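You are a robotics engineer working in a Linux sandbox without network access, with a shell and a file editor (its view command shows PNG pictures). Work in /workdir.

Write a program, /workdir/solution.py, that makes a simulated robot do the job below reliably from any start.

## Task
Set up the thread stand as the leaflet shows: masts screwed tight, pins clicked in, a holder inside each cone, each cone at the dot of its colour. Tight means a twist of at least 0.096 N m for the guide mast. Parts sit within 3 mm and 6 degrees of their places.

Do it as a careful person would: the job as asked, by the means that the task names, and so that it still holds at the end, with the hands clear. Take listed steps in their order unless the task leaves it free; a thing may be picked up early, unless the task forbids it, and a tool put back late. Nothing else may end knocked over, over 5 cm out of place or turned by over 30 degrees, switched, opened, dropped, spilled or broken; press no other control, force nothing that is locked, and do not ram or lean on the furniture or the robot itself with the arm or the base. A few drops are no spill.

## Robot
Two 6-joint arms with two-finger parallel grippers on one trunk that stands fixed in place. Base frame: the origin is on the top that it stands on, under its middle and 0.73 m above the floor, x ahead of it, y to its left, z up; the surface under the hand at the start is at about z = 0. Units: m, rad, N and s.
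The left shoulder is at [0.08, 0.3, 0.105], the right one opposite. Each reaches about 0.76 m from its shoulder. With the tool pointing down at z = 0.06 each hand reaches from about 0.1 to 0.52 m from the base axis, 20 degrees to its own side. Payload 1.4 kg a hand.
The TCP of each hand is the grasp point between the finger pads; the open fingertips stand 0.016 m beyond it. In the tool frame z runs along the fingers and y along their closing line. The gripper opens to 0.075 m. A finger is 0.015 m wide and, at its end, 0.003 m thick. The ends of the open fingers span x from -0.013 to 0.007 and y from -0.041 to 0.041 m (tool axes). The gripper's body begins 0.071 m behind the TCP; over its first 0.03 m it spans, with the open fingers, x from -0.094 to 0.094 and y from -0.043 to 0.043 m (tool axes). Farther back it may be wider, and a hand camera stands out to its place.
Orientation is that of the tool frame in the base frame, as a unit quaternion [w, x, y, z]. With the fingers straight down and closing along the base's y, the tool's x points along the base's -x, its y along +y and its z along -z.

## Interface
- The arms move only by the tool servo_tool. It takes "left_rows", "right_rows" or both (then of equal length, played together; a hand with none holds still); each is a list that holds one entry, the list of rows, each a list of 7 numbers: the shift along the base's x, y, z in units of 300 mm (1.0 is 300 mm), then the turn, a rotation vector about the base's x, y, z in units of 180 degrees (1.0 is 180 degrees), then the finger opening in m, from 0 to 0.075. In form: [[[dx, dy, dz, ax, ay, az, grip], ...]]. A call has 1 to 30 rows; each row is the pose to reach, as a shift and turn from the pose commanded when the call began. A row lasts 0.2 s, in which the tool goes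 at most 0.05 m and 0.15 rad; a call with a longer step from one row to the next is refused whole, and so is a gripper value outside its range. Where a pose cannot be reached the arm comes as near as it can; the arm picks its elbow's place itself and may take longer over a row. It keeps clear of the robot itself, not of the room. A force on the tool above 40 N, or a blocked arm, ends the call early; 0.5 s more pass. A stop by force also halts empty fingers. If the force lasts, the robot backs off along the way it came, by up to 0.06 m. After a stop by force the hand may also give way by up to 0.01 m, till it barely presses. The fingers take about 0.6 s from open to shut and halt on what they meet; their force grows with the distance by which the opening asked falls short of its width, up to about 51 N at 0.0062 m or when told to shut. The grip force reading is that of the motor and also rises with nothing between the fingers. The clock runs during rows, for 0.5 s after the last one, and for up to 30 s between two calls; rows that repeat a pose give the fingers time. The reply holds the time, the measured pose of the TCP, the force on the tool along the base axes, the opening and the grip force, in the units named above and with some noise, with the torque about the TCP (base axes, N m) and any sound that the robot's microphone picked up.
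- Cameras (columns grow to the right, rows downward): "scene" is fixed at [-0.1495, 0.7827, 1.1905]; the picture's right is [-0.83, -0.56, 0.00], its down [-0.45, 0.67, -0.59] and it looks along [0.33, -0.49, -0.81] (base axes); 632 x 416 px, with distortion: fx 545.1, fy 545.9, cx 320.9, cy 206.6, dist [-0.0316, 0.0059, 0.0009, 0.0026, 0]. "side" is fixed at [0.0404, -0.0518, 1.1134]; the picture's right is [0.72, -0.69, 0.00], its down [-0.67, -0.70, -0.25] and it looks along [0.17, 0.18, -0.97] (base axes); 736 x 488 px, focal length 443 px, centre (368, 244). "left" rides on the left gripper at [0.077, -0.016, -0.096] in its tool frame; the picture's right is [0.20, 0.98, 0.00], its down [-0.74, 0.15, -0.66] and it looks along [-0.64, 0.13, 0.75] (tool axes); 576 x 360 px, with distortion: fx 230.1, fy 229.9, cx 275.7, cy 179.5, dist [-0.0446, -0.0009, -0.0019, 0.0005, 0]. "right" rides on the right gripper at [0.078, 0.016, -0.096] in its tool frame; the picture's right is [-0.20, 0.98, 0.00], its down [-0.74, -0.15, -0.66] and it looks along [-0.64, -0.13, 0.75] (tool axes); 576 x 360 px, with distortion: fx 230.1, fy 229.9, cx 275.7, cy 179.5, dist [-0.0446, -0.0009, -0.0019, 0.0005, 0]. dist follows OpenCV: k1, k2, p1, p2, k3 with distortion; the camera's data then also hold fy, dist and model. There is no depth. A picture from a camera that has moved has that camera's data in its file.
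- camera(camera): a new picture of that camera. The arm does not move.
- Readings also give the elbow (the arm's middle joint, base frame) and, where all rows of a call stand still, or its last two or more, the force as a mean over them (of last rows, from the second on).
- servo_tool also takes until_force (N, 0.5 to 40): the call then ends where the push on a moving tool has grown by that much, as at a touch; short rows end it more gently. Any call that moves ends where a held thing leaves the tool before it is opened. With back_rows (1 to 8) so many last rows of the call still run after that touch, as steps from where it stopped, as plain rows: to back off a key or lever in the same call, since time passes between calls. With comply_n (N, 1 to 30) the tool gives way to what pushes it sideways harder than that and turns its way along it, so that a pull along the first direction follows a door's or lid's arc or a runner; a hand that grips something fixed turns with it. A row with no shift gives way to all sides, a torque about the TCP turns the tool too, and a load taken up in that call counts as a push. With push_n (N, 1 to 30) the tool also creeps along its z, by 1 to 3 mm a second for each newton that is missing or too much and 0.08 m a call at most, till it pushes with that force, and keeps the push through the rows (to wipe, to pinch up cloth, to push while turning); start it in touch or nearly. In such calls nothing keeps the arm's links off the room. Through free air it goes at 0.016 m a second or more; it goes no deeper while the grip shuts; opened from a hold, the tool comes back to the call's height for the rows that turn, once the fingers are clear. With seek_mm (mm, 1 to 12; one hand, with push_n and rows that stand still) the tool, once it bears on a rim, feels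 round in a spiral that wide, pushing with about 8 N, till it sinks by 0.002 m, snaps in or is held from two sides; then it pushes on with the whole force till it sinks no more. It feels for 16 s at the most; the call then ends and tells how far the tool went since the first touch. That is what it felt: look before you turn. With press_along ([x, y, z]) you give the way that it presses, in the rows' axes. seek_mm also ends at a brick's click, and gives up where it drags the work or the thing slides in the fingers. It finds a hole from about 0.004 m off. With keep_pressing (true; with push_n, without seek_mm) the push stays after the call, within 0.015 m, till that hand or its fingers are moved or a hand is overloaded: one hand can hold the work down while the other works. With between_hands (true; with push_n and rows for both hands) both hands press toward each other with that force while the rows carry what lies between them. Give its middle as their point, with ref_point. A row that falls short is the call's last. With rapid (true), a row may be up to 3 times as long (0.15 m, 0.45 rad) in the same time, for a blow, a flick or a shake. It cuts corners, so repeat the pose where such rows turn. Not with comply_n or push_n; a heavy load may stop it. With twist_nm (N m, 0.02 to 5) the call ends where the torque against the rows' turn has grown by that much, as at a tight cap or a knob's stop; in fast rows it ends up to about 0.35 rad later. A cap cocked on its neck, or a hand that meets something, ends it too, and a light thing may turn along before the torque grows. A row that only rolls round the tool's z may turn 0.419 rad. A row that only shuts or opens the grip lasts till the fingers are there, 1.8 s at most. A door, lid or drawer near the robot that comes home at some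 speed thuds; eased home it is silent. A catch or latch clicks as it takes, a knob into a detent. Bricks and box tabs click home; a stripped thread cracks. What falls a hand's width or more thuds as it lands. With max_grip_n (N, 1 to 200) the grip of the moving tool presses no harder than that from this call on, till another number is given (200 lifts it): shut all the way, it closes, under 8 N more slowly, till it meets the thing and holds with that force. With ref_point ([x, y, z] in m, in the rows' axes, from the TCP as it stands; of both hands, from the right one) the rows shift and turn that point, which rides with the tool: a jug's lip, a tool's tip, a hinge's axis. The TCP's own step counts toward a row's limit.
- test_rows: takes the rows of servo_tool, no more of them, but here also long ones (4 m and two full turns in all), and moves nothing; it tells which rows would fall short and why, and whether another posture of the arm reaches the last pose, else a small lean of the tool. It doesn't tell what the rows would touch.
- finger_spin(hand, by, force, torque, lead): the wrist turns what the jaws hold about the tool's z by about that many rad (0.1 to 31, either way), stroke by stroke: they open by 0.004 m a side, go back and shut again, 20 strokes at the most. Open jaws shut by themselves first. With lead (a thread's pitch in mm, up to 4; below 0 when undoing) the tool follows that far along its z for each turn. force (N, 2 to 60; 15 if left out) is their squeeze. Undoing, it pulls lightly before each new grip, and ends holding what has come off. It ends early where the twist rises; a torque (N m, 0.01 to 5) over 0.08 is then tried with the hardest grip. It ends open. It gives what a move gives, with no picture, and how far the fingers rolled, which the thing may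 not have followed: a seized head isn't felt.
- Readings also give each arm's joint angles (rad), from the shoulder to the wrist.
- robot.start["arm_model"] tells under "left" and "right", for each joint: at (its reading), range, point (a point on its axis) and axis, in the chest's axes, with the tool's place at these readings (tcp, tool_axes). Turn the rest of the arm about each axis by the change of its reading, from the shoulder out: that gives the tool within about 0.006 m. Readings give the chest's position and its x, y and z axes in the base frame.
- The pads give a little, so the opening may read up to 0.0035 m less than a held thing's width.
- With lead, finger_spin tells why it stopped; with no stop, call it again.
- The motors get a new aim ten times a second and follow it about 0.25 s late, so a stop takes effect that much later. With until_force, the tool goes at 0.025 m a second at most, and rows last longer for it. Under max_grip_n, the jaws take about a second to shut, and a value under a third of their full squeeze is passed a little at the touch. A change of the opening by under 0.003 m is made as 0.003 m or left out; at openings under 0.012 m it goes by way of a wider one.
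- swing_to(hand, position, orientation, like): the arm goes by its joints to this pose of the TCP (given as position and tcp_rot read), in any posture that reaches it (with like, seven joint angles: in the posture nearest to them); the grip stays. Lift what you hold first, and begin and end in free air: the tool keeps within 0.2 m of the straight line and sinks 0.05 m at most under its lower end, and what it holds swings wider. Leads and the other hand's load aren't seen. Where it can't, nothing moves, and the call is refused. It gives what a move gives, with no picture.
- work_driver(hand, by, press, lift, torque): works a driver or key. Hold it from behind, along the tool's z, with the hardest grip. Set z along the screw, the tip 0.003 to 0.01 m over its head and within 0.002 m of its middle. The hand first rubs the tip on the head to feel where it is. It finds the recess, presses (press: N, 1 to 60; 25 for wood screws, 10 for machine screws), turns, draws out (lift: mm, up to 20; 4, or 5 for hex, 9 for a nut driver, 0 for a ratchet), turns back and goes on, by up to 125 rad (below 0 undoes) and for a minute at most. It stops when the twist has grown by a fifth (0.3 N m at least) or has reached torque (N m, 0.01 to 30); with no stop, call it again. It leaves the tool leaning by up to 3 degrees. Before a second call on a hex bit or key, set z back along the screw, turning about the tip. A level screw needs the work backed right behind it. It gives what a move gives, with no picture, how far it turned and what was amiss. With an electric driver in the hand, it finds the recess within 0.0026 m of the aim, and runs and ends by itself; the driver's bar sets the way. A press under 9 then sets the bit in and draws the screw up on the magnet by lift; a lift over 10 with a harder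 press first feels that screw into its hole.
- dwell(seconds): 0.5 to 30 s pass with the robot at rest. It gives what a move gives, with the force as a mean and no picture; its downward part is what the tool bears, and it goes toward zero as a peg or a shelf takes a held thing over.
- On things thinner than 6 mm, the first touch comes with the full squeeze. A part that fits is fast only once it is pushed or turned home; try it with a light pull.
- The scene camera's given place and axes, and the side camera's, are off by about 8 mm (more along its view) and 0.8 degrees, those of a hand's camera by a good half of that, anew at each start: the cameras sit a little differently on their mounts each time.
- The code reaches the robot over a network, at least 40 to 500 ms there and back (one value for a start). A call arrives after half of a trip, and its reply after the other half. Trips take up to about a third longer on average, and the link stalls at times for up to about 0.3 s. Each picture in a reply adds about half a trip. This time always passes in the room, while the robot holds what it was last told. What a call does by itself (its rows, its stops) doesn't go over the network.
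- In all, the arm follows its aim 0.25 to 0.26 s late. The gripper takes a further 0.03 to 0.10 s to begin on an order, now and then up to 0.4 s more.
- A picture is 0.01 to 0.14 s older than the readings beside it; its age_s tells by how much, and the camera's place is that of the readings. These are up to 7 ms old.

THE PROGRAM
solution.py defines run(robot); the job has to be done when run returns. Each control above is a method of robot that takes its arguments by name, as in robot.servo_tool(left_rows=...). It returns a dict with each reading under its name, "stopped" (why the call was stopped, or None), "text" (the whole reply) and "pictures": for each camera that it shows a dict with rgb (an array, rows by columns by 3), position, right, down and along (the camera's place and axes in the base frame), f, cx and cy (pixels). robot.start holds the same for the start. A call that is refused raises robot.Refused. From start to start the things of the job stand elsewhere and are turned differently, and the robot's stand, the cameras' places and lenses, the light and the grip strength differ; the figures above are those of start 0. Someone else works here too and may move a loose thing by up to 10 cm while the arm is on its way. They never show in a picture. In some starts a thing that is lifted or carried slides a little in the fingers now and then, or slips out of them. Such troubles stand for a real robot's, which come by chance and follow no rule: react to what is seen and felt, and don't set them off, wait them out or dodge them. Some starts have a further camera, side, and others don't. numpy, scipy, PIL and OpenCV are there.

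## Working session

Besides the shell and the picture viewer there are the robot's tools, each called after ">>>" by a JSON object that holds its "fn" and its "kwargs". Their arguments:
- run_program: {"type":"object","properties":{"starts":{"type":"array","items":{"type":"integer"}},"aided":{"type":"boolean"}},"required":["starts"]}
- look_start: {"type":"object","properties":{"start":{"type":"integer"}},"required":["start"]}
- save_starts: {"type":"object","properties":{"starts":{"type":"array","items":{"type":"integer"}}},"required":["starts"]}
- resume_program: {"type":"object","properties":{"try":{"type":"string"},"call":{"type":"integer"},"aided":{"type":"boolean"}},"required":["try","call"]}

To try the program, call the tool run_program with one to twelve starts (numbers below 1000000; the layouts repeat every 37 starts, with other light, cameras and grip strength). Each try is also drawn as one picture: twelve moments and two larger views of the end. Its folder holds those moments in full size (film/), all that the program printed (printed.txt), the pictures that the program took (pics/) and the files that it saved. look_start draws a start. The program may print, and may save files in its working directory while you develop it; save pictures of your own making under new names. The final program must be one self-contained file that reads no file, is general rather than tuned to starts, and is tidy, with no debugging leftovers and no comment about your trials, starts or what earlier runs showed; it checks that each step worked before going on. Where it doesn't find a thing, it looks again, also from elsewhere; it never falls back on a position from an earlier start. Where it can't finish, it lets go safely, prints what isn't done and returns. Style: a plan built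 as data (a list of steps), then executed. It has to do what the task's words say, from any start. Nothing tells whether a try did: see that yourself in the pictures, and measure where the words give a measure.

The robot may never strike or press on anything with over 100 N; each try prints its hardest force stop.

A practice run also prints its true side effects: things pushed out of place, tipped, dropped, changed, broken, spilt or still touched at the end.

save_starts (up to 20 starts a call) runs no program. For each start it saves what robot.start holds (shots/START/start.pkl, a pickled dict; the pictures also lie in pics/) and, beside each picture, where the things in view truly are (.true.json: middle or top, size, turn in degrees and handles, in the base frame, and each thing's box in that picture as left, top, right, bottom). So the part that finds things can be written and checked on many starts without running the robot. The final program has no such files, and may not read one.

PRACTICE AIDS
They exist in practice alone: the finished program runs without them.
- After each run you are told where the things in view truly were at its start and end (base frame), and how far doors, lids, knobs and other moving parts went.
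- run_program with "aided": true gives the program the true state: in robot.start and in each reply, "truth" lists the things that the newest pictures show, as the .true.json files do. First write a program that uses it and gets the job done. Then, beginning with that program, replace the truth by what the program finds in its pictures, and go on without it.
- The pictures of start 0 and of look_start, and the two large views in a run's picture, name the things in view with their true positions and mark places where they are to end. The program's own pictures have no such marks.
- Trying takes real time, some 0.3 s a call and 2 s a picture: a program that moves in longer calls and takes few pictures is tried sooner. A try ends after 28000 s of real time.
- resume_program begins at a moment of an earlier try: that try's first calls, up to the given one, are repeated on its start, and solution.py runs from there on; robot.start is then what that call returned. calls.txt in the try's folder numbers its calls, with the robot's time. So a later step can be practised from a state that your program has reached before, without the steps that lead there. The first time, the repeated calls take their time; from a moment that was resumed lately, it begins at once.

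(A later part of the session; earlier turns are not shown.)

```bash
cd /workdir && ls && wc -l src/*.py && cat build.sh
```

```text
build.sh
pics
runs
shots
solution.py
src
start0
tmp
   117 src/a_head.py
    87 src/b_kin.py
   130 src/c_view.py
   472 src/d_model.py
   370 src/e_parts.py
   225 src/f_plan.py
   185 src/g_arm.py
   166 src/h_grasp.py
   136 src/i_look.py
   142 src/j_stock.py
   243 src/k_skills.py
   129 src/l_job.py
  2402 total
#!/bin/bash
# usage: build.sh [extra dev file]
cd /workdir; cat src/[a-z]_*.py > tmp/lib.py; cat tmp/lib.py "$@" | sed -e :a -e '/^\n*$/{$d;N;ba' -e '}' > solution.py
```

```bash
cd /workdir && cat src/a_head.py src/b_kin.py src/c_view.py src/d_model.py
```

```text
"""Sets up the thread stand: masts, pins, holders, cones and guide bar.

The arms' own readings are a few degrees off, so every picture of a hand's camera is
matched against the base plate, the grid of the mat and the hand's fingertips, and a
filter learns from that where the hands truly are. The parts are found in the same
pictures. The job is a list of steps; each is checked before the next one begins.
Units: m, rad, N.
"""
import copy
import functools
import itertools
from dataclasses import dataclass

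import cv2
import numpy as np
from scipy.sparse.csgraph import dijkstra
from scipy.spatial.transform import Rotation

HANDS = {"left": 1, "right": -1}
X, Y, Z = np.eye(3)
MM = 0.001


class Trouble(Exception):
    """An attempt did not work out; the step may be tried again."""


# ---------------------------------------------------------------- geometry

def unit(v):
    return v / np.maximum(np.linalg.norm(v, axis=-1, keepdims=True), 1e-12)


def length(v):
    return np.linalg.norm(v, axis=-1)


def dot(a, b):
    return np.sum(a * b, axis=-1)


def frame(position=(0, 0, 0), rotation=np.eye(3)):
    """A 4 x 4 pose, or a stack of them."""
    position, rotation = np.asarray(position, float), np.asarray(rotation, float)
    pose = np.zeros(np.broadcast_shapes(position.shape[:-1], rotation.shape[:-2]) + (4, 4))
    pose[..., :3, :3], pose[..., :3, 3], pose[..., 3, 3] = rotation, position, 1
    return pose


def turn(axis, angle):
    """The pose turned by angle about the coordinate axis 0, 1 or 2."""
    pose = frame(np.zeros(np.shape(angle) + (3,)))
    i, j = (axis + 1) % 3, (axis + 2) % 3
    pose[..., i, i] = pose[..., j, j] = np.cos(angle)
    pose[..., j, i] = np.sin(angle)
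    pose[..., i, j] = -pose[..., j, i]
    return pose


def inverse(pose):
    back = np.swapaxes(pose[..., :3, :3], -1, -2)
    return frame(-(back @ pose[..., :3, 3:])[..., 0], back)


def carry(pose, points):
    """Points given in the pose's own axes, in the outer frame."""
    return np.asarray(points, float) @ np.swapaxes(pose[..., :3, :3], -1, -2) + (
        pose[..., :3, 3] if np.ndim(points) == 1 else pose[..., None, :3, 3])


def twist(start, end):
    """The shift and the rotation vector that lead from one pose to another."""
    spin = Rotation.from_matrix(end[..., :3, :3] @ np.swapaxes(start[..., :3, :3], -1, -2))
    return np.concatenate([end[..., :3, 3] - start[..., :3, 3], spin.as_rotvec()], -1)


def nudge(pose, step):
    """The pose shifted by step[:3] and turned about its own origin by step[3:]."""
    step = np.asarray(step, float)
    return frame(pose[..., :3, 3] + step[..., :3],
                 Rotation.from_rotvec(step[..., 3:]).as_matrix() @ pose[..., :3, :3])


def moved(pose, shift):
    return frame(pose[..., :3, 3] + shift, pose[..., :3, :3])


def axis_frame(foot, axis):
    """A pose at foot with its z along axis."""
    axis = unit(np.asarray(axis, float))
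    side = unit(np.cross(np.where(abs(axis[..., 2:]) > 0.7, Y, Z), axis))
    return frame(foot, np.stack([side, np.cross(axis, side), axis], -1))


def angle_between(a, b):
    return np.arctan2(length(np.cross(a, b)), dot(a, b))


def lattice(*axes):
    """All combinations of the given values, one to a row."""
    return np.stack(np.meshgrid(*axes, indexing="ij"), -1).reshape(-1, len(axes))


def span(reach, step):
    """Values from -reach to reach, zero among them."""
    count = int(round(reach / step))
    return np.arange(-count, count + 1) * step


def radial(angle):
    return np.stack([np.cos(angle), np.sin(angle), 0 * angle], -1)


def circle(count):
    return radial(np.arange(count) * 2 * np.pi / count)


# ---------------------------------------------------------------- kinematics
# Joints, the same for both arms: yaw, shoulder, elbow, wrist pitch, wrist tilt, roll.

UPPER_ARM, FOREARM, WRIST = 0.264, np.array([0.245, 0, 0.06]), 0.074
SHOULDER_OUT = 0.02
FLANGE = turn(1, np.pi) @ frame([0.044, 0, 0.1662])
LOWEST = np.array([-2.5, -1.53, 0.035, -1.536, -1.53, -2.059])
HIGHEST = np.array([2.5, 2.05, 3.05, 1.536, 1.53, 2.059])
JOINT_AXES = (2, 1, 1, 1, 0, 2)


def arm_root(hand):
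    return np.array([0.06, 0.3 * HANDS[hand], 0.105])


def links(hand, q):
    """The frames behind the six joints and the tool's frame, for a stack of postures."""
    q = np.asarray(q, float) - [0, 0, np.pi / 2, np.pi / 2, 0, 0]
    steps = (arm_root(hand), X * SHOULDER_OUT, Z * UPPER_ARM, FOREARM, -Z * WRIST, 0 * Z)
    pose, frames = np.eye(4), []
    for joint, (step, axis) in enumerate(zip(steps, JOINT_AXES)):
        link = turn(axis, q[..., joint])
        link[..., :3, 3] = step
        pose = pose @ link
        frames.append(pose)
    return np.stack(frames + [pose @ FLANGE], -3)


def forward(hand, q):
    return links(hand, q)[..., 6, :, :]


def posture(hand, tool):
    """The elbow-up joint angles for tool poses; NaN where they are too far away."""
    flange = tool @ inverse(FLANGE)
    wrist = flange[..., :3, 3] - arm_root(hand)
    yaw = np.arctan2(wrist[..., 1], wrist[..., 0])
    m = turn(2, -yaw) @ flange
    tilt = -np.arcsin(np.clip(m[..., 1, 2], -1, 1))
    pitch = np.arctan2(m[..., 0, 2], m[..., 2, 2])
    roll = np.arctan2(m[..., 1, 0], m[..., 1, 1])
    out = length(wrist[..., :2]) - SHOULDER_OUT + WRIST * np.sin(pitch)
    up = wrist[..., 2] + WRIST * np.cos(pitch)
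    fore = length(FOREARM)
    with np.errstate(invalid="ignore"):
        bend = np.arccos((out ** 2 + up ** 2 - UPPER_ARM ** 2 - fore ** 2) / (2 * UPPER_ARM * fore))
    shoulder = np.arctan2(out, up) - np.arctan2(fore * np.sin(bend), UPPER_ARM + fore * np.cos(bend))
    elbow = bend + np.arctan2(FOREARM[2], FOREARM[0])
    return np.stack([yaw, shoulder, elbow, pitch + np.pi - shoulder - elbow, tilt, roll], -1)


def joint_room(q):
    """How far postures are from the nearest joint limit, a stretched elbow counting as one."""
    room = np.minimum(q - LOWEST - [0, 0, 0.5, 0, 0, 0], HIGHEST - q).min(-1)
    return np.nan_to_num(room, nan=-1)


def joint_twists(frames, point):
    """Shift of point and turn per radian of each joint: 6 x 6, a joint to a column."""
    axes = np.stack([frames[..., j, :3, axis] for j, axis in enumerate(JOINT_AXES)], -2)
    shifts = np.cross(axes, point[..., None, :] - frames[..., :6, :3, 3])
    return np.swapaxes(np.concatenate([shifts, axes], -1), -1, -2)


def weight_torques(hand, q, load):
    """The torque of the arm's weight, and of load kg in the hand, about each joint."""
    frames = links(hand, q)
    at = frames[..., :3, 3]
    masses = ((1, (at[..., 1, :] + at[..., 2, :]) / 2, 1.2), (2, (at[..., 2, :] + at[..., 3, :]) / 2, 1.0),
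              (3, (at[..., 3, :] + at[..., 4, :]) / 2, 0.45), (4, at[..., 4, :], 0.4),
              (5, at[..., 4, :] + 0.07 * frames[..., 6, :3, 2], 0.7), (5, at[..., 6, :], load))
    return sum(-9.81 * mass * joint_twists(frames, middle)[..., 2, :] * (np.arange(6) <= link)
               for link, middle, mass in masses)


def read_pose(reply, hand):
    w, *xyz = reply[hand + "_tcp_rot"]
    return frame(reply[hand + "_position"], Rotation.from_quat([*xyz, w]).as_matrix())


def leaning_tool(hand, position, lean=0.0, yaw=0.0):
    """The tool pointing down, leant outward from the arm's root and rolled by yaw."""
    away = np.asarray(position) - arm_root(hand)
    spin = turn(2, np.arctan2(away[1], away[0])) @ turn(1, -lean) @ turn(2, yaw) @ turn(1, np.pi)
    return moved(spin, position)


# ---------------------------------------------------------------- pictures

def chroma(log_rgb):
    """A colour without its brightness, as a complex number: its angle is the hue."""
    return log_rgb @ np.exp(2j * np.pi * np.arange(3) / 3)


class View:
    """One picture with its lens and the pose of its camera.

    depth tells for each pixel how far the sight is free of the things that are known.
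    """

    def __init__(self, picture):
        self.raw = np.asarray(picture["rgb"])[..., :3].astype(np.float32)
        self.focal = np.array([picture["f"], picture.get("fy", picture["f"])])
        self.centre = np.array([picture["cx"], picture["cy"]])
        self.dist = np.array(picture.get("dist", np.zeros(5)), float)
        u, _, v = np.linalg.svd(np.array([picture["right"], picture["down"], picture["along"]]).T)
        self.pose = frame(picture["position"], u @ v)
        self.depth = np.zeros(self.raw.shape[:2], np.float32)
        self.depth[3:-3, 3:-3] = 9
        self.balance(np.percentile(self.raw[::4, ::4].reshape(-1, 3), 95, axis=0))

    def balance(self, white):
        """Scale the colours so that white becomes 1."""
        self.rgb = (self.raw + 2) / (np.asarray(white, np.float32) + 2)
        self.light, self.log_rgb = np.log(self.rgb.mean(2)), np.log(self.rgb)
        self.tint = np.stack([chroma(self.log_rgb).real, chroma(self.log_rgb).imag], -1).astype(np.float32)
        self.likenesses = {}
        self.whiteness = cv2.GaussianBlur(self.rgb.min(2), (0, 0), 0.6)

    @property
    def eye(self):
        return self.pose[:3, 3]

    def project(self, points):
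        """Pixels of points; far outside the picture for what the lens does not take in."""
        local = (points - self.eye) @ self.pose[:3, :3]
        depth = np.maximum(local[..., 2], 1e-3)
        x, y = np.clip(local[..., 0] / depth, -2, 2), np.clip(local[..., 1] / depth, -1.5, 1.5)
        k1, k2, p1, p2, k3 = self.dist
        r2 = x * x + y * y
        radial = 1 + np.minimum(r2, 3) * (k1 + np.minimum(r2, 3) * (k2 + np.minimum(r2, 3) * k3))
        bent = np.stack([x * radial + 2 * p1 * x * y + p2 * (r2 + 2 * x * x),
                         y * radial + 2 * p2 * x * y + p1 * (r2 + 2 * y * y)], -1)
        return bent * self.focal + self.centre

    def rays(self, pixels):
        flat = ((np.asarray(pixels, float) - self.centre) / self.focal).reshape(-1, 1, 2)
        flat = cv2.undistortPoints(flat, np.eye(3), self.dist)[:, 0]
        return unit(np.c_[flat, np.ones(len(flat))] @ self.pose[:3, :3].T)

    def on_level(self, pixels, z):
        """Where the rays of pixels meet the level z."""
        rays = self.rays(pixels)
        return self.eye + rays * ((z - self.eye[2]) / np.minimum(rays[:, 2:], -0.02))

    def gradient(self, points, normals):
        """Pixels that each point moves along its normal in the picture, per metre in space."""
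        return np.stack([dot(self.project(points + 1e-5 * step) - self.project(points - 1e-5 * step), normals)
                         for step in (X, Y, Z)], -1) / 2e-5

    def across(self, points, along, toward):
        """Pixels of points on lines, and the lines' normals in the picture on the side of toward."""
        pixels = self.project(points)
        tangents = unit(self.project(points + 1e-4 * along) - pixels)
        normals = tangents[..., ::-1] * [-1, 1]
        side = np.sign(dot(self.project(points + 1e-4 * toward) - pixels, normals))
        return pixels, normals * side[..., None]

    def sees(self, points):
        return sample(self.depth, self.project(points), cv2.INTER_NEAREST) > length(points - self.eye)

    def hide_hull(self, corners, grow):
        """Leave out the pixels of a convex body close to the camera."""
        hull = cv2.convexHull(np.round(self.project(corners)).astype(np.int32))
        cv2.fillConvexPoly(self.depth, hull, 0)
        cv2.polylines(self.depth, [hull], True, 0, 2 * grow + 1)

    def hide_behind(self, spheres):
        """Leave out what lies behind these spheres."""
        ahead = (spheres[:, :3] - self.eye) @ self.pose[:3, 2]
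        spheres, ahead = spheres[ahead > 2 * spheres[:, 3]], ahead[ahead > 2 * spheres[:, 3]]
        ends, depth = length(spheres[:, :3] - self.eye) + 2 * spheres[:, 3], np.full_like(self.depth, 9)
        pixels, sizes = self.project(spheres[:, :3]), self.focal[0] * spheres[:, 3] / ahead
        for i in np.argsort(-ends):
            cv2.circle(depth, np.round(pixels[i]).astype(int).tolist(), int(sizes[i]), ends[i], -1)
        self.depth = np.minimum(self.depth, depth)


def sample(image, pixels, how=cv2.INTER_LINEAR):
    """The image at any array of pixels, interpolated; zero outside it."""
    pixels = np.asarray(pixels, np.float32)
    count, width = pixels.size // 2, 1024
    rows = np.zeros(((count // width + 1) * width, 2), np.float32)
    rows[:count] = pixels.reshape(-1, 2)
    values = cv2.remap(image, rows.reshape(-1, width, 2), None, how)
    return values.reshape((-1,) + image.shape[2:])[:count].reshape(pixels.shape[:-1] + image.shape[2:])


def profiles(image, pixels, normals, reach, smear=0.0):
    """The image along each normal in quarter pixels, averaged sideways by smear pixels."""
    steps = span(reach, 0.25)[:, None, None] * normals[:, None, None]
    sideways = span(smear, 1.5)[:, None] * (normals[:, ::-1] * [-1, 1])[:, None, None]
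    return sample(image, pixels[:, None, None] + steps + sideways).mean(2)


def peaks(response):
    """The offset in pixels and the height of the strongest peak in each profile."""
    offsets = (np.arange(response.shape[1]) - response.shape[1] // 2) * 0.25
    best, height = response.argmax(1), response.max(1)
    weight = np.clip(response - 0.5 * height[:, None], 0, None) * (abs(offsets - offsets[best, None]) < 2)
    inside = (best > 0) & (best < len(offsets) - 1)
    return weight @ offsets / (weight.sum(1) + 1e-9), height * inside


def find_edges(image, pixels, normals, reach):
    """The steps from bright to dark along the normals: offsets and heights."""
    values = profiles(image, pixels, normals, reach + 0.5)
    return peaks(values[:, :-4] - values[:, 4:])


def find_ridges(image, pixels, normals, reach):
    """The thin bright lines across the normals: offsets and heights."""
    values = profiles(image, pixels, normals, reach + 2, smear=3)
    before, middle, after = values[:, :-16], values[:, 8:-8], values[:, 16:]
    return peaks(middle - (before + after) / 2 - abs(before - after) / 4)


# ---------------------------------------------------------------- the plate, the mat and the hand
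# The plate's frame lies in the middle of its top, x toward the studs. The mat's lies in its middle.

MAT_TOP, MAT_HALF = 0.009, np.array([0.165, 0.44])
MAT_GRID, GRID_START = 0.05, 0.4253
PLATE_TOP, PLATE_HALF = 0.027, np.array([0.06, 0.18])
STATIONS = np.arange(-2, 3) * 0.068
DOTS = np.array([[-0.04885, y, 0.0002] for y in STATIONS])
HOLES = np.array([[-0.0119, y, -0.00015] for y in STATIONS])
DOT_RADIUS, HOLE_RADIUS = 0.00665, 0.00407
STUDS = np.array([[0.042, y, 0] for y in (-0.15, 0.15)])
OPEN = 0.075

# A finger in the tool's frame, y counted from its pad: level z, front x, back x, thickness.
FINGER = np.array([[16, 5, -7, 3], [0, 5, -25, 7], [-20, 5, -42, 13], [-40, 5, -68, 25], [-50, 5, -95, 32],
                   [-66, 5, -95, 32]]) * MM
# The outline of a fingertip as the hand's camera sees it, from the pad's back to the outer side.
FINGERTIP = np.array([[-15.2, 0.1, 4], [-5.2, 0.1, 14.7], [4.4, 0.3, 15.1], [5.6, 2.5, 15.2], [5.7, 5.2, 0]]) * MM
< truncated lines 353-524 >
...um(factor * self[hand, name] for name, factor in self.causes(hand, stance).items())

    def true_joints(self, hand, stance):
        return stance.q + self.joint_error(hand, stance)

    def mount(self, hand):
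        return nudge(self.mounts[hand], self[hand, "mount"])

    def camera(self, hand, stance):
        return self.stand @ forward(hand, self.true_joints(hand, stance)) @ self.mount(hand)

    def arrive(self, hand, q):
        """Let the error that belongs to one posture fade on the way to another."""
        at, keep = self.at[hand, "local"], 0.95 * self.nearness(hand, q)
        self.state[at] *= keep
        self.cover[at] *= keep
        self.cover[:, at] *= keep
        self.cover[at, at] += np.diag((1 - keep ** 2) * ARM_ERRORS["local"][1] ** 2)
        self.last_seen[hand] = q

    def levers(self, hand, stance):
        """How the state moves the camera against each body: a twist about the camera per element."""
        frames = self.stand @ links(hand, self.true_joints(hand, stance))
        eye = (frames[6] @ self.mount(hand))[:3, 3]
        hand_lever = np.zeros((6, len(self.state)))
        hand_lever[:, self.at[hand, "mount"]] = np.kron(np.eye(2), frames[6, :3, :3])
        mat_lever = hand_lever.copy()
        for name, factor in self.causes(hand, stance).items():
            mat_lever[:, self.at[hand, name]] = joint_twists(frames, eye) * factor
        mat_lever[:, self.at["stand"]] = point_lever(eye - self["stand"][:3])
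        plate_lever = mat_lever.copy()
        plate_lever[:, self.at["plate"]] = -point_lever(eye - self.plate[:3, 3])[:, [0, 1, 5]]
        return {"hand": hand_lever, "mat": mat_lever, "plate": plate_lever}

    def doubt(self, hand, stance):
        """By what angle the sight of the hand's camera may be off."""
        lever = self.levers(hand, stance)["plate"] * np.c_[[4, 4, 4, 1, 1, 1]]
        return np.sqrt(np.trace(lever @ self.cover @ lever.T) / 3)

    def centre_mat(self, views):
        """Shift the mat by whole squares to where the pictures show it."""
        squares = lattice(span(0.4, MAT_GRID / 2), span(0.7, MAT_GRID / 2), [0])
        points, votes = carry(self.mat, squares), 0
        for view in views:
            colours = sample(cv2.blur(view.rgb, (3, 3)), view.project(points)) + 1e-3
            plain = view.sees(points) & (length(points - view.eye) < 0.5) & ~self.behind_plate(view, points)
            votes = votes + plain * (mat_coloured(colours) - 0.6)
        shifts = lattice(span(0.2, MAT_GRID), span(0.2, MAT_GRID), [0])
        scores = [votes[within(frame(shift), MAT_HALF, squares)].sum() for shift in shifts]
        self.mat = self.mat @ frame(shifts[np.argmax(scores)])

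    def behind_plate(self, view, points):
        sight = view.eye + (points - view.eye) * (PLATE_TOP - view.eye[2]) / (MAT_TOP - view.eye[2])
        return within(self.plate, PLATE_HALF, sight, 4 * MM) | within(self.plate, PLATE_HALF, points, 4 * MM)

    def fit(self, view, hand, stance, measure, reaches):
        """Correct the state by what measure(reach) finds in the picture.

        It yields a body, points of it, their normals in the picture, the offsets in pixels
        at which they are found, and the spread of those.
        """
        before = self.state.copy()
        for reach in reaches:
            view.pose = self.camera(hand, stance)
            levers = self.levers(hand, stance)
            slopes, misses, spreads = [np.zeros((0, len(before)))], [[]], [[]]
            for body, points, normals, offsets, spread in measure(reach):
                pull = view.gradient(points, normals)
                slopes.append(-np.c_[pull, np.cross(points - view.eye, pull)] @ levers[body])
                misses.append(offsets)
                spreads.append(np.full(len(points), spread))
            slope, miss, spread = np.concatenate(slopes), np.concatenate(misses), np.concatenate(spreads)
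            total = miss + slope @ (self.state - before)
            for scale in (0.5, 0.25, 0.15):
                weight = 1 / (1 + (miss / (scale * reach)) ** 2) ** 2 / spread ** 2
                cover = np.linalg.solve(np.eye(len(before)) + self.cover @ (slope.T * weight) @ slope, self.cover)
                self.state = before + cover @ (slope.T @ (weight * total))
                miss = total - slope @ (self.state - before)
        self.cover = (cover + cover.T) / 2
        view.pose = self.camera(hand, stance)

    def plate_edges(self, view, reach):
        outline = PLATE_OUTLINE.at(self.plate)
        marks = (PLATE_PRINT + PLATE_BORES).at(self.plate) + outline.where(
            dot(view.eye - outline.points, outline.across) < 0)
        pixels, normals = view.across(marks.points, marks.along, marks.across)
        offsets, steps = find_edges(view.whiteness, pixels, normals, reach)
        bright = sample(view.whiteness, pixels + (offsets[:, None] - 2) * normals)
        seen = view.sees(marks.points) & (length(marks.points - view.eye) < 0.5)
        good = seen & (steps > 0.12 * bright) & (bright > 0.45)
        view.plate_seen, view.plate_met = seen.sum(), (good & (abs(offsets) < 1)).sum()
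        return "plate", marks.points[good], normals[good], offsets[good], 1.0

    def mat_lines(self, view, reach):
        marks = MAT_LINES.at(self.mat)
        marks = marks.where(view.sees(marks.points) & ~self.behind_plate(view, marks.points)
                            & (length(marks.points - view.eye) < 0.42))
        pixels, normals = view.across(marks.points, marks.along, marks.across)
        offsets, heights = find_ridges(view.light, pixels, normals, reach)
        tint = profiles(view.rgb, pixels, normals, 4, smear=3) + 1e-3
        good = (heights > 0.04) & (heights < 0.45) & mat_coloured(tint).all(1)
        view.mat_seen, view.mat_met = mat_coloured(tint).all(1).sum(), (good & (abs(offsets) < 1)).sum()
        return "mat", marks.points[good], normals[good], offsets[good], 1.5

    def fingertips(self, view, hand, stance, reach):
        marks = fingertip_marks(stance.opening).at(view.pose @ inverse(self.mount(hand)))
        pixels, normals = view.across(marks.points, marks.along, marks.across)
        offsets, steps = find_edges(view.whiteness, pixels, normals, reach)
        behind = view.on_level(pixels - 4 * normals, PLATE_TOP)
        bright = sample(view.whiteness, pixels + (offsets[:, None] - 2.5) * normals)
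        good = within(self.plate, PLATE_HALF, behind, -4 * MM) & (steps > 0.15 * bright)
        return "hand", marks.points[good], normals[good], offsets[good], 1.5


def mat_coloured(rgb):
    red, green, blue = np.moveaxis(np.log(rgb), -1, 0)
    return (red - green > 0.06) & (red - green < 0.45) & (abs(green - blue - 0.02) < 0.2) & (green < -0.35)


def spots_on_white(view):
    """Round dark or coloured spots on a bright ground: their pixels and colours against that ground."""
    ground = cv2.morphologyEx(view.whiteness, cv2.MORPH_CLOSE, cv2.getStructuringElement(cv2.MORPH_ELLIPSE, (41, 41)))
    dark = (view.whiteness < 0.68 * ground) & (ground > 0.5)
    count, labels, stats, middles = cv2.connectedComponentsWithStats(dark.astype(np.uint8))
    pixels, tints = [], []
    for label in range(1, count):
        left, top, width, height, area = stats[label]
        if not 4 <= area <= 1500 or not sample(view.depth, middles[label]):
            continue
        rows, columns = np.nonzero(labels[top:top + height, left:left + width] == label)
        small, large = np.linalg.eigvalsh(np.cov(columns, rows) + np.eye(2) / 12)
        if area < 0.9 * 4 * np.pi * np.sqrt(small * large) or large > 9 * small:
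            continue
        around = middles[label] + circle(16)[:, :2] * (np.array([width, height]) * 0.6 + 3)
        pixels.append(middles[label])
        tints.append(np.log(sample(view.rgb, middles[label]) / np.median(sample(view.rgb, around) + 1e-3, 0)))
    return np.reshape(pixels, (-1, 2)), np.reshape(tints, (-1, 3))


def match_plate(view, hues):
    """Find the plate's dots and holes anywhere in a picture.

    Gives the plate's place, the points that were found, their pixels and the hues of the
    dots, or None. While hues is None all five dots have to show.
    """
    pixels, tints = spots_on_white(view)
    colours = chroma(tints)
    spots = view.on_level(pixels, PLATE_TOP)[:, :2] @ [1, 1j]
    points = np.r_[DOTS, HOLES]
    model = points[:, :2] @ [1, 1j]
    alike = (abs(colours) > 0.3)[None] | (np.arange(10) >= 5)[:, None]
    if hues is not None:
        alike[:5] &= abs(np.angle(colours[None] / hues[:, None])) < 0.45
    best, most = None, 0
    for (i, a), (j, b) in itertools.combinations(np.argwhere(alike[:5]), 2):
        scale = (spots[b] - spots[a]) / (model[j] - model[i]) if i != j else 0
        if not 0.85 < abs(scale) < 1.18:
            continue
        gaps = np.where(alike, abs((spots[a] + scale * (model - model[i]))[:, None] - spots), 1)
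        found = gaps.min(1) < 0.013
        score = np.sum(1 - gaps.min(1)[found] / 0.03)
        if score > most and (found[:5].all() and found[5:].sum() > 1 if hues is None else found.sum() > 2):
            middle, which = spots[a] - scale * model[i], gaps.argmin(1)
            place = [middle.real, middle.imag, np.angle(scale)]
            best, most = (place, points[found], pixels[which[found]], colours[which[:5]]), score
    return best


def match_grid(view, plate):
    """The place of the mat that fits the lines in a picture best, up to whole squares."""
    ridge = cv2.GaussianBlur(view.light, (0, 0), 0.8) - cv2.GaussianBlur(view.light, (0, 0), 2.5)
    on_mat = mat_coloured(cv2.blur(view.rgb, (3, 3))) & (view.depth > 1)
    rows, columns = np.nonzero(cv2.erode(on_mat.astype(np.uint8), np.ones((7, 7), np.uint8)))
    points = view.on_level(np.c_[np.r_[columns, 0], np.r_[rows, 0]], MAT_TOP)[:-1]
    keep = (length(points - view.eye) < 0.35) & ~within(plate, PLATE_HALF, points, 0.02)
    weights = np.clip(ridge[rows, columns][keep], -0.05, 0.05)
    places = (points[keep, :2] - plate[:2, 3]) @ [1, 1j]

    def best_phase(values):
        bins = (values / MAT_GRID * 25 % 25).astype(int) % 25
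        votes = np.bincount(bins, weights, 25) / np.sqrt(np.bincount(bins, minlength=25) + 20)
        return votes.max(), (votes.argmax() + 0.5) * MAT_GRID / 25

    fits = [(*best_phase(turned.real), *best_phase(turned.imag), yaw)
            for yaw in span(0.5, 0.006) for turned in [places * np.exp(-1j * yaw)]]
    _, x, _, y, yaw = max(fits, key=lambda fit: fit[0] + fit[2])
    return np.r_[plate[:2, 3] + carry(turn(2, yaw), [x, y + GRID_START % MAT_GRID, 0])[:2], yaw]


class Eyes:
    """Takes in the pictures of the hands' cameras and keeps the locator true."""

    def __init__(self, start):
        self.lenses = {hand: View(start["pictures"][hand]) for hand in HANDS}
        self.locator = Locator({hand: inverse(read_pose(start, hand)) @ self.lenses[hand].pose for hand in HANDS})
        self.dot_colours = None
        self.whites = {}

    def hide_near(self, view, hand, hulls):
        """Leave out bodies that ride with the hand."""
        tool = view.pose @ inverse(self.locator.mount(hand))
        for hull in hulls:
            view.hide_hull(carry(tool, hull), 4 if hand in self.whites else 8)

    def lens(self, hand, opening):
        """A view from the origin that tells which way the hand's camera can see."""
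        lens = self.lenses[hand]
        lens.pose, lens.depth[12:-12, 12:-12] = np.eye(4), 9
        self.hide_near(lens, hand, hand_hulls(opening))
        return lens

    def take_in(self, view, hand, stance, spheres, held=()):
        """Give the view its true pose, and tell whether that could be done.

        spheres: what may stand in the way. held: hulls of what the hand holds, in the tool's frame.
        """
        locator = self.locator
        locator.arrive(hand, stance.q)
        locator.loosen_plate(0.1 * MM, 0.0005)
        view.pose = locator.camera(hand, stance)
        view.plate_seen = view.plate_met = view.mat_seen = view.mat_met = 0
        self.hide_near(view, hand, hand_hulls(stance.opening))
        view.hide_behind(spheres)
        view.depth_to_held = view.depth.copy()
        self.hide_near(view, hand, held)
        if hand in self.whites:
            view.balance(self.whites[hand])
        if locator.doubt(hand, stance) > 0.012:
            self.find_plate(view, hand, stance, anew=not self.whites)
        if locator.doubt(hand, stance) > 0.025 or not (hand in self.whites or view.plate_met):
            return False
        if hand not in self.whites:
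            points = carry(locator.plate, lattice(span(0.05, 0.005), span(0.17, 0.005), [0]))
            colours = sample(view.raw, view.project(points[view.sees(points)]))
            self.whites[hand] = np.median(colours[colours.sum(1) >= np.median(colours.sum(1))], 0)
            view.balance(self.whites[hand])

        def measure(reach, plate=True):
            if plate:
                yield locator.plate_edges(view, reach)
            if locator.mat is not None:
                yield locator.mat_lines(view, reach)
            if not held and stance.opening > 0.06:
                yield locator.fingertips(view, hand, stance, max(reach * 1.5, 3))

        before, reaches, gridless = locator.remember(), (7, 5, 3, 2.5), locator.mat is None
        if gridless:
            locator.mat = level_pose(*match_grid(view, locator.plate), MAT_TOP)
        locator.fit(view, hand, stance, measure, reaches)
        if gridless and view.mat_met < max(40, 0.5 * view.mat_seen):
            locator.recall(before)
            locator.fit(view, hand, stance, measure, reaches)
        elif view.plate_seen > 40 and view.plate_met < 0.3 * view.plate_seen:
            locator.recall(before)
            locator.fit(view, hand, stance, lambda reach: measure(reach, plate=False), reaches)
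            self.find_plate(view, hand, stance, anew=True)
        return True

    def find_plate(self, view, hand, stance, anew):
        """Look for the plate all over the picture and fit to it; anew: it may be anywhere."""
        locator = self.locator
        match = match_plate(view, self.dot_colours)
        if match is None:
            return
        place, points, pixels, colours = match
        before = locator.remember()
        if anew:
            locator.restart_plate(place)

        def spots(reach):
            for normal in np.eye(2):
                true = carry(locator.plate, points)
                yield "plate", true, np.tile(normal, (len(true), 1)), (pixels - view.project(true)) @ normal, 3.0

        locator.fit(view, hand, stance, spots, (200, 50, 20))
        locator.fit(view, hand, stance, lambda reach: [locator.plate_edges(view, reach)], (5, 3))
        if view.plate_met < max(40, 0.4 * view.plate_seen):
            locator.recall(before)
            view.pose, view.plate_met = locator.camera(hand, stance), 0
        elif self.dot_colours is None:
            self.dot_colours = colours
```

```bash
cd /workdir && sed -n 1,195p src/d_model.py
```

```text
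# ---------------------------------------------------------------- the plate, the mat and the hand
# The plate's frame lies in the middle of its top, x toward the studs. The mat's lies in its middle.

MAT_TOP, MAT_HALF = 0.009, np.array([0.165, 0.44])
MAT_GRID, GRID_START = 0.05, 0.4253
PLATE_TOP, PLATE_HALF = 0.027, np.array([0.06, 0.18])
STATIONS = np.arange(-2, 3) * 0.068
DOTS = np.array([[-0.04885, y, 0.0002] for y in STATIONS])
HOLES = np.array([[-0.0119, y, -0.00015] for y in STATIONS])
DOT_RADIUS, HOLE_RADIUS = 0.00665, 0.00407
STUDS = np.array([[0.042, y, 0] for y in (-0.15, 0.15)])
OPEN = 0.075

# A finger in the tool's frame, y counted from its pad: level z, front x, back x, thickness.
FINGER = np.array([[16, 5, -7, 3], [0, 5, -25, 7], [-20, 5, -42, 13], [-40, 5, -68, 25], [-50, 5, -95, 32],
                   [-66, 5, -95, 32]]) * MM
# The outline of a fingertip as the hand's camera sees it, from the pad's back to the outer side.
FINGERTIP = np.array([[-15.2, 0.1, 4], [-5.2, 0.1, 14.7], [4.4, 0.3, 15.1], [5.6, 2.5, 15.2], [5.7, 5.2, 0]]) * MM


@dataclass
class Marks:
    """Points on the lines of a body, with the lines' direction and the way across them."""
    points: np.ndarray
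    along: np.ndarray
    across: np.ndarray

    def __add__(self, other):
        return Marks(np.r_[self.points, other.points], np.r_[self.along, other.along],
                     np.r_[self.across, other.across])

    def where(self, keep):
        return Marks(self.points[keep], self.along[keep], self.across[keep])

    def at(self, pose):
        return Marks(carry(pose, self.points), self.along @ pose[:3, :3].T, self.across @ pose[:3, :3].T)


def join(marks):
    first, *rest = marks
    return sum(rest, first)


def line_marks(start, end, across, pitch, trim=0.0):
    start, end = np.asarray(start, float), np.asarray(end, float)
    along, size = unit(end - start), length(end - start)
    count = max(1, int((size - 2 * trim) / pitch))
    places = trim + (np.arange(count) + 0.5) * (size - 2 * trim) / count
    return Marks(start + places[:, None] * along, np.tile(along, (count, 1)), np.tile(across, (count, 1)))


def ring_marks(middles, radius, count=16):
    """Circles, the way across pointing inward."""
    ring = circle(count)
    return join(Marks(middle + radius * ring, np.cross(Z, ring), -ring) for middle in middles)


def rectangle_marks(half, pitch, z=0.0):
    """A rectangle's sides, the way across pointing outward."""
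    corners = np.array([[1, -1, 0], [1, 1, 0], [-1, 1, 0], [-1, -1, 0]]) * np.r_[half, 0] + z * Z
    return join(line_marks(a, b, unit(np.cross(b - a, Z)), pitch, 3 * MM)
                for a, b in zip(corners, np.roll(corners, -1, 0)))


def box_corners(low, high):
    return lattice(*zip(low, high))


PLATE_PRINT = ring_marks(DOTS, DOT_RADIUS)
PLATE_BORES = ring_marks(HOLES, HOLE_RADIUS)
PLATE_OUTLINE = rectangle_marks(PLATE_HALF, 5 * MM)
MAT_LINES = join([line_marks([x, -0.43, 0], [x, 0.43, 0], X, 0.01) for x in span(0.15, MAT_GRID)]
                 + [line_marks([-0.15, y, 0], [0.15, y, 0], Y, 0.01) for y in np.arange(18) * MAT_GRID - GRID_START])


def fingertip_marks(opening):
    marks = []
    for side in (1, -1):
        outline = (FINGERTIP + Y * opening / 2) * [1, side, 1]
        inward = np.array([Y * side, Y * side, -Z, -Y * side])
        marks += [line_marks(a, b, way, 1.5 * MM, 0.8 * MM) for a, b, way in zip(outline, outline[1:], inward)]
    return join(marks)


def hand_hulls(opening):
    """Convex pieces that make up what the hand's own camera sees of the hand."""
    pieces = [box_corners([-0.095, -0.062, -0.088], [0.014, 0.062, -0.054])]
    for side, pair in itertools.product((1, -1), zip(FINGER, FINGER[1:])):
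        pieces.append(np.concatenate([box_corners([back, opening / 2, z], [front, opening / 2 + thick, z])
                                      for z, front, back, thick in pair]) * [1, side, 1])
    return pieces


def level_pose(x, y, yaw, z):
    return moved(turn(2, yaw), np.stack(np.broadcast_arrays(x, y, z), -1))


def within(pose, half, points, margin=0.0):
    """Whether points lie over the rectangle with this pose and half size."""
    return (abs(carry(inverse(pose), points)[..., :2]) < half + margin).all(-1)


# ---------------------------------------------------------------- where the hands truly are

@dataclass
class Stance:
    """An arm as read: joint angles, the way each joint last moved, the load and the opening."""
    q: np.ndarray
    heading: np.ndarray
    load: float = 0.0
    opening: float = OPEN


# What makes an arm's readings wrong: usual value and spread, joint by joint.
ARM_ERRORS = {
    "offset": (0, 0.025),
    "sag": (np.array([0, 1, 0.7, 10, 14, 14]) * 1e-3, np.array([0.1, 0.6, 1, 5, 8, 8]) * 1e-3),
    "slack": (np.array([-2.5, -1, -0.4, -0.8, -1.6, -1.8]) * 1e-3, 0.8e-3),
    "local": (0, np.array([0.9, 0.6, 0.6, 1, 1.2, 1.5]) * 1e-3),
    "mount": (0, np.array([0.005] * 3 + [0.008] * 3)),
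}
LOCAL_RANGE = 0.3


def point_lever(offset):
    """How a twist about a point moves what lies at offset from it."""
    return np.block([[np.eye(3), np.cross(offset, np.eye(3))], [np.zeros((3, 3)), np.eye(3)]])


class Locator:
    """One Kalman filter for the poses of plate and robot and for the errors of both arms.

    The mat stays where it is first seen: all else is reckoned from it.
    """

    def __init__(self, mounts):
        self.mounts = mounts
        blocks = {"plate": (np.zeros(3), 0.1), "stand": (np.zeros(6), np.array([0.03, 0.03, 0.003, 0.015, 0.015, 0.06]))}
        blocks.update({(hand, name): (np.zeros(6) + usual, spread)
                       for hand in HANDS for name, (usual, spread) in ARM_ERRORS.items()})
        ends = np.cumsum([len(usual) for usual, _ in blocks.values()])
        self.at = {key: slice(end - len(blocks[key][0]), end) for key, end in zip(blocks, ends)}
        self.state = np.concatenate([usual for usual, _ in blocks.values()])
        self.cover = np.diag(np.concatenate([0 * usual + spread for usual, spread in blocks.values()]) ** 2)
        self.mat = None
        self.last_seen = {hand: np.zeros(6) for hand in HANDS}

    def __getitem__(self, key):
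        return self.state[self.at[key]]

    @property
    def plate(self):
        return level_pose(*self["plate"], PLATE_TOP)

    @property
    def stand(self):
        """The robot's base frame, which is not quite level."""
        return nudge(np.eye(4), self["stand"])

    def floor(self, points):
        """The level of what lies under points."""
        return np.where(within(self.plate, PLATE_HALF, points), PLATE_TOP,
                        np.where(within(self.mat, MAT_HALF, points), MAT_TOP, 0.0))

    def restart_plate(self, place):
        """Forget what was known of the plate's pose and begin again from place."""
        at = self.at["plate"]
        self.state[at] = place
        self.cover[at], self.cover[:, at] = 0, 0
        self.loosen_plate(0.1, 0.3)

    def remember(self):
        return self.state.copy(), self.cover.copy(), self.mat

    def recall(self, memory):
        self.state, self.cover, self.mat = memory[0].copy(), memory[1].copy(), memory[2]

    def loosen_plate(self, shift, angle):
        self.cover[self.at["plate"], self.at["plate"]] += np.diag([shift, shift, angle]) ** 2

    def nearness(self, hand, q):
        return np.exp(-length(q - self.last_seen[hand]) / LOCAL_RANGE)[..., None]

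    def causes(self, hand, stance):
        """The factor that goes with each kind of joint error."""
        return {"offset": np.ones(6), "sag": weight_torques(hand, stance.q, stance.load), "slack": stance.heading,
                "local": self.nearness(hand, stance.q) * np.ones(6)}

    def joint_error(self, hand, stance):
        return sum(factor * self[hand, name] for name, factor in self.causes(hand, stance).items())

    def true_joints(self, hand, stance):
        return stance.q + self.joint_error(hand, stance)

    def mount(self, hand):
```

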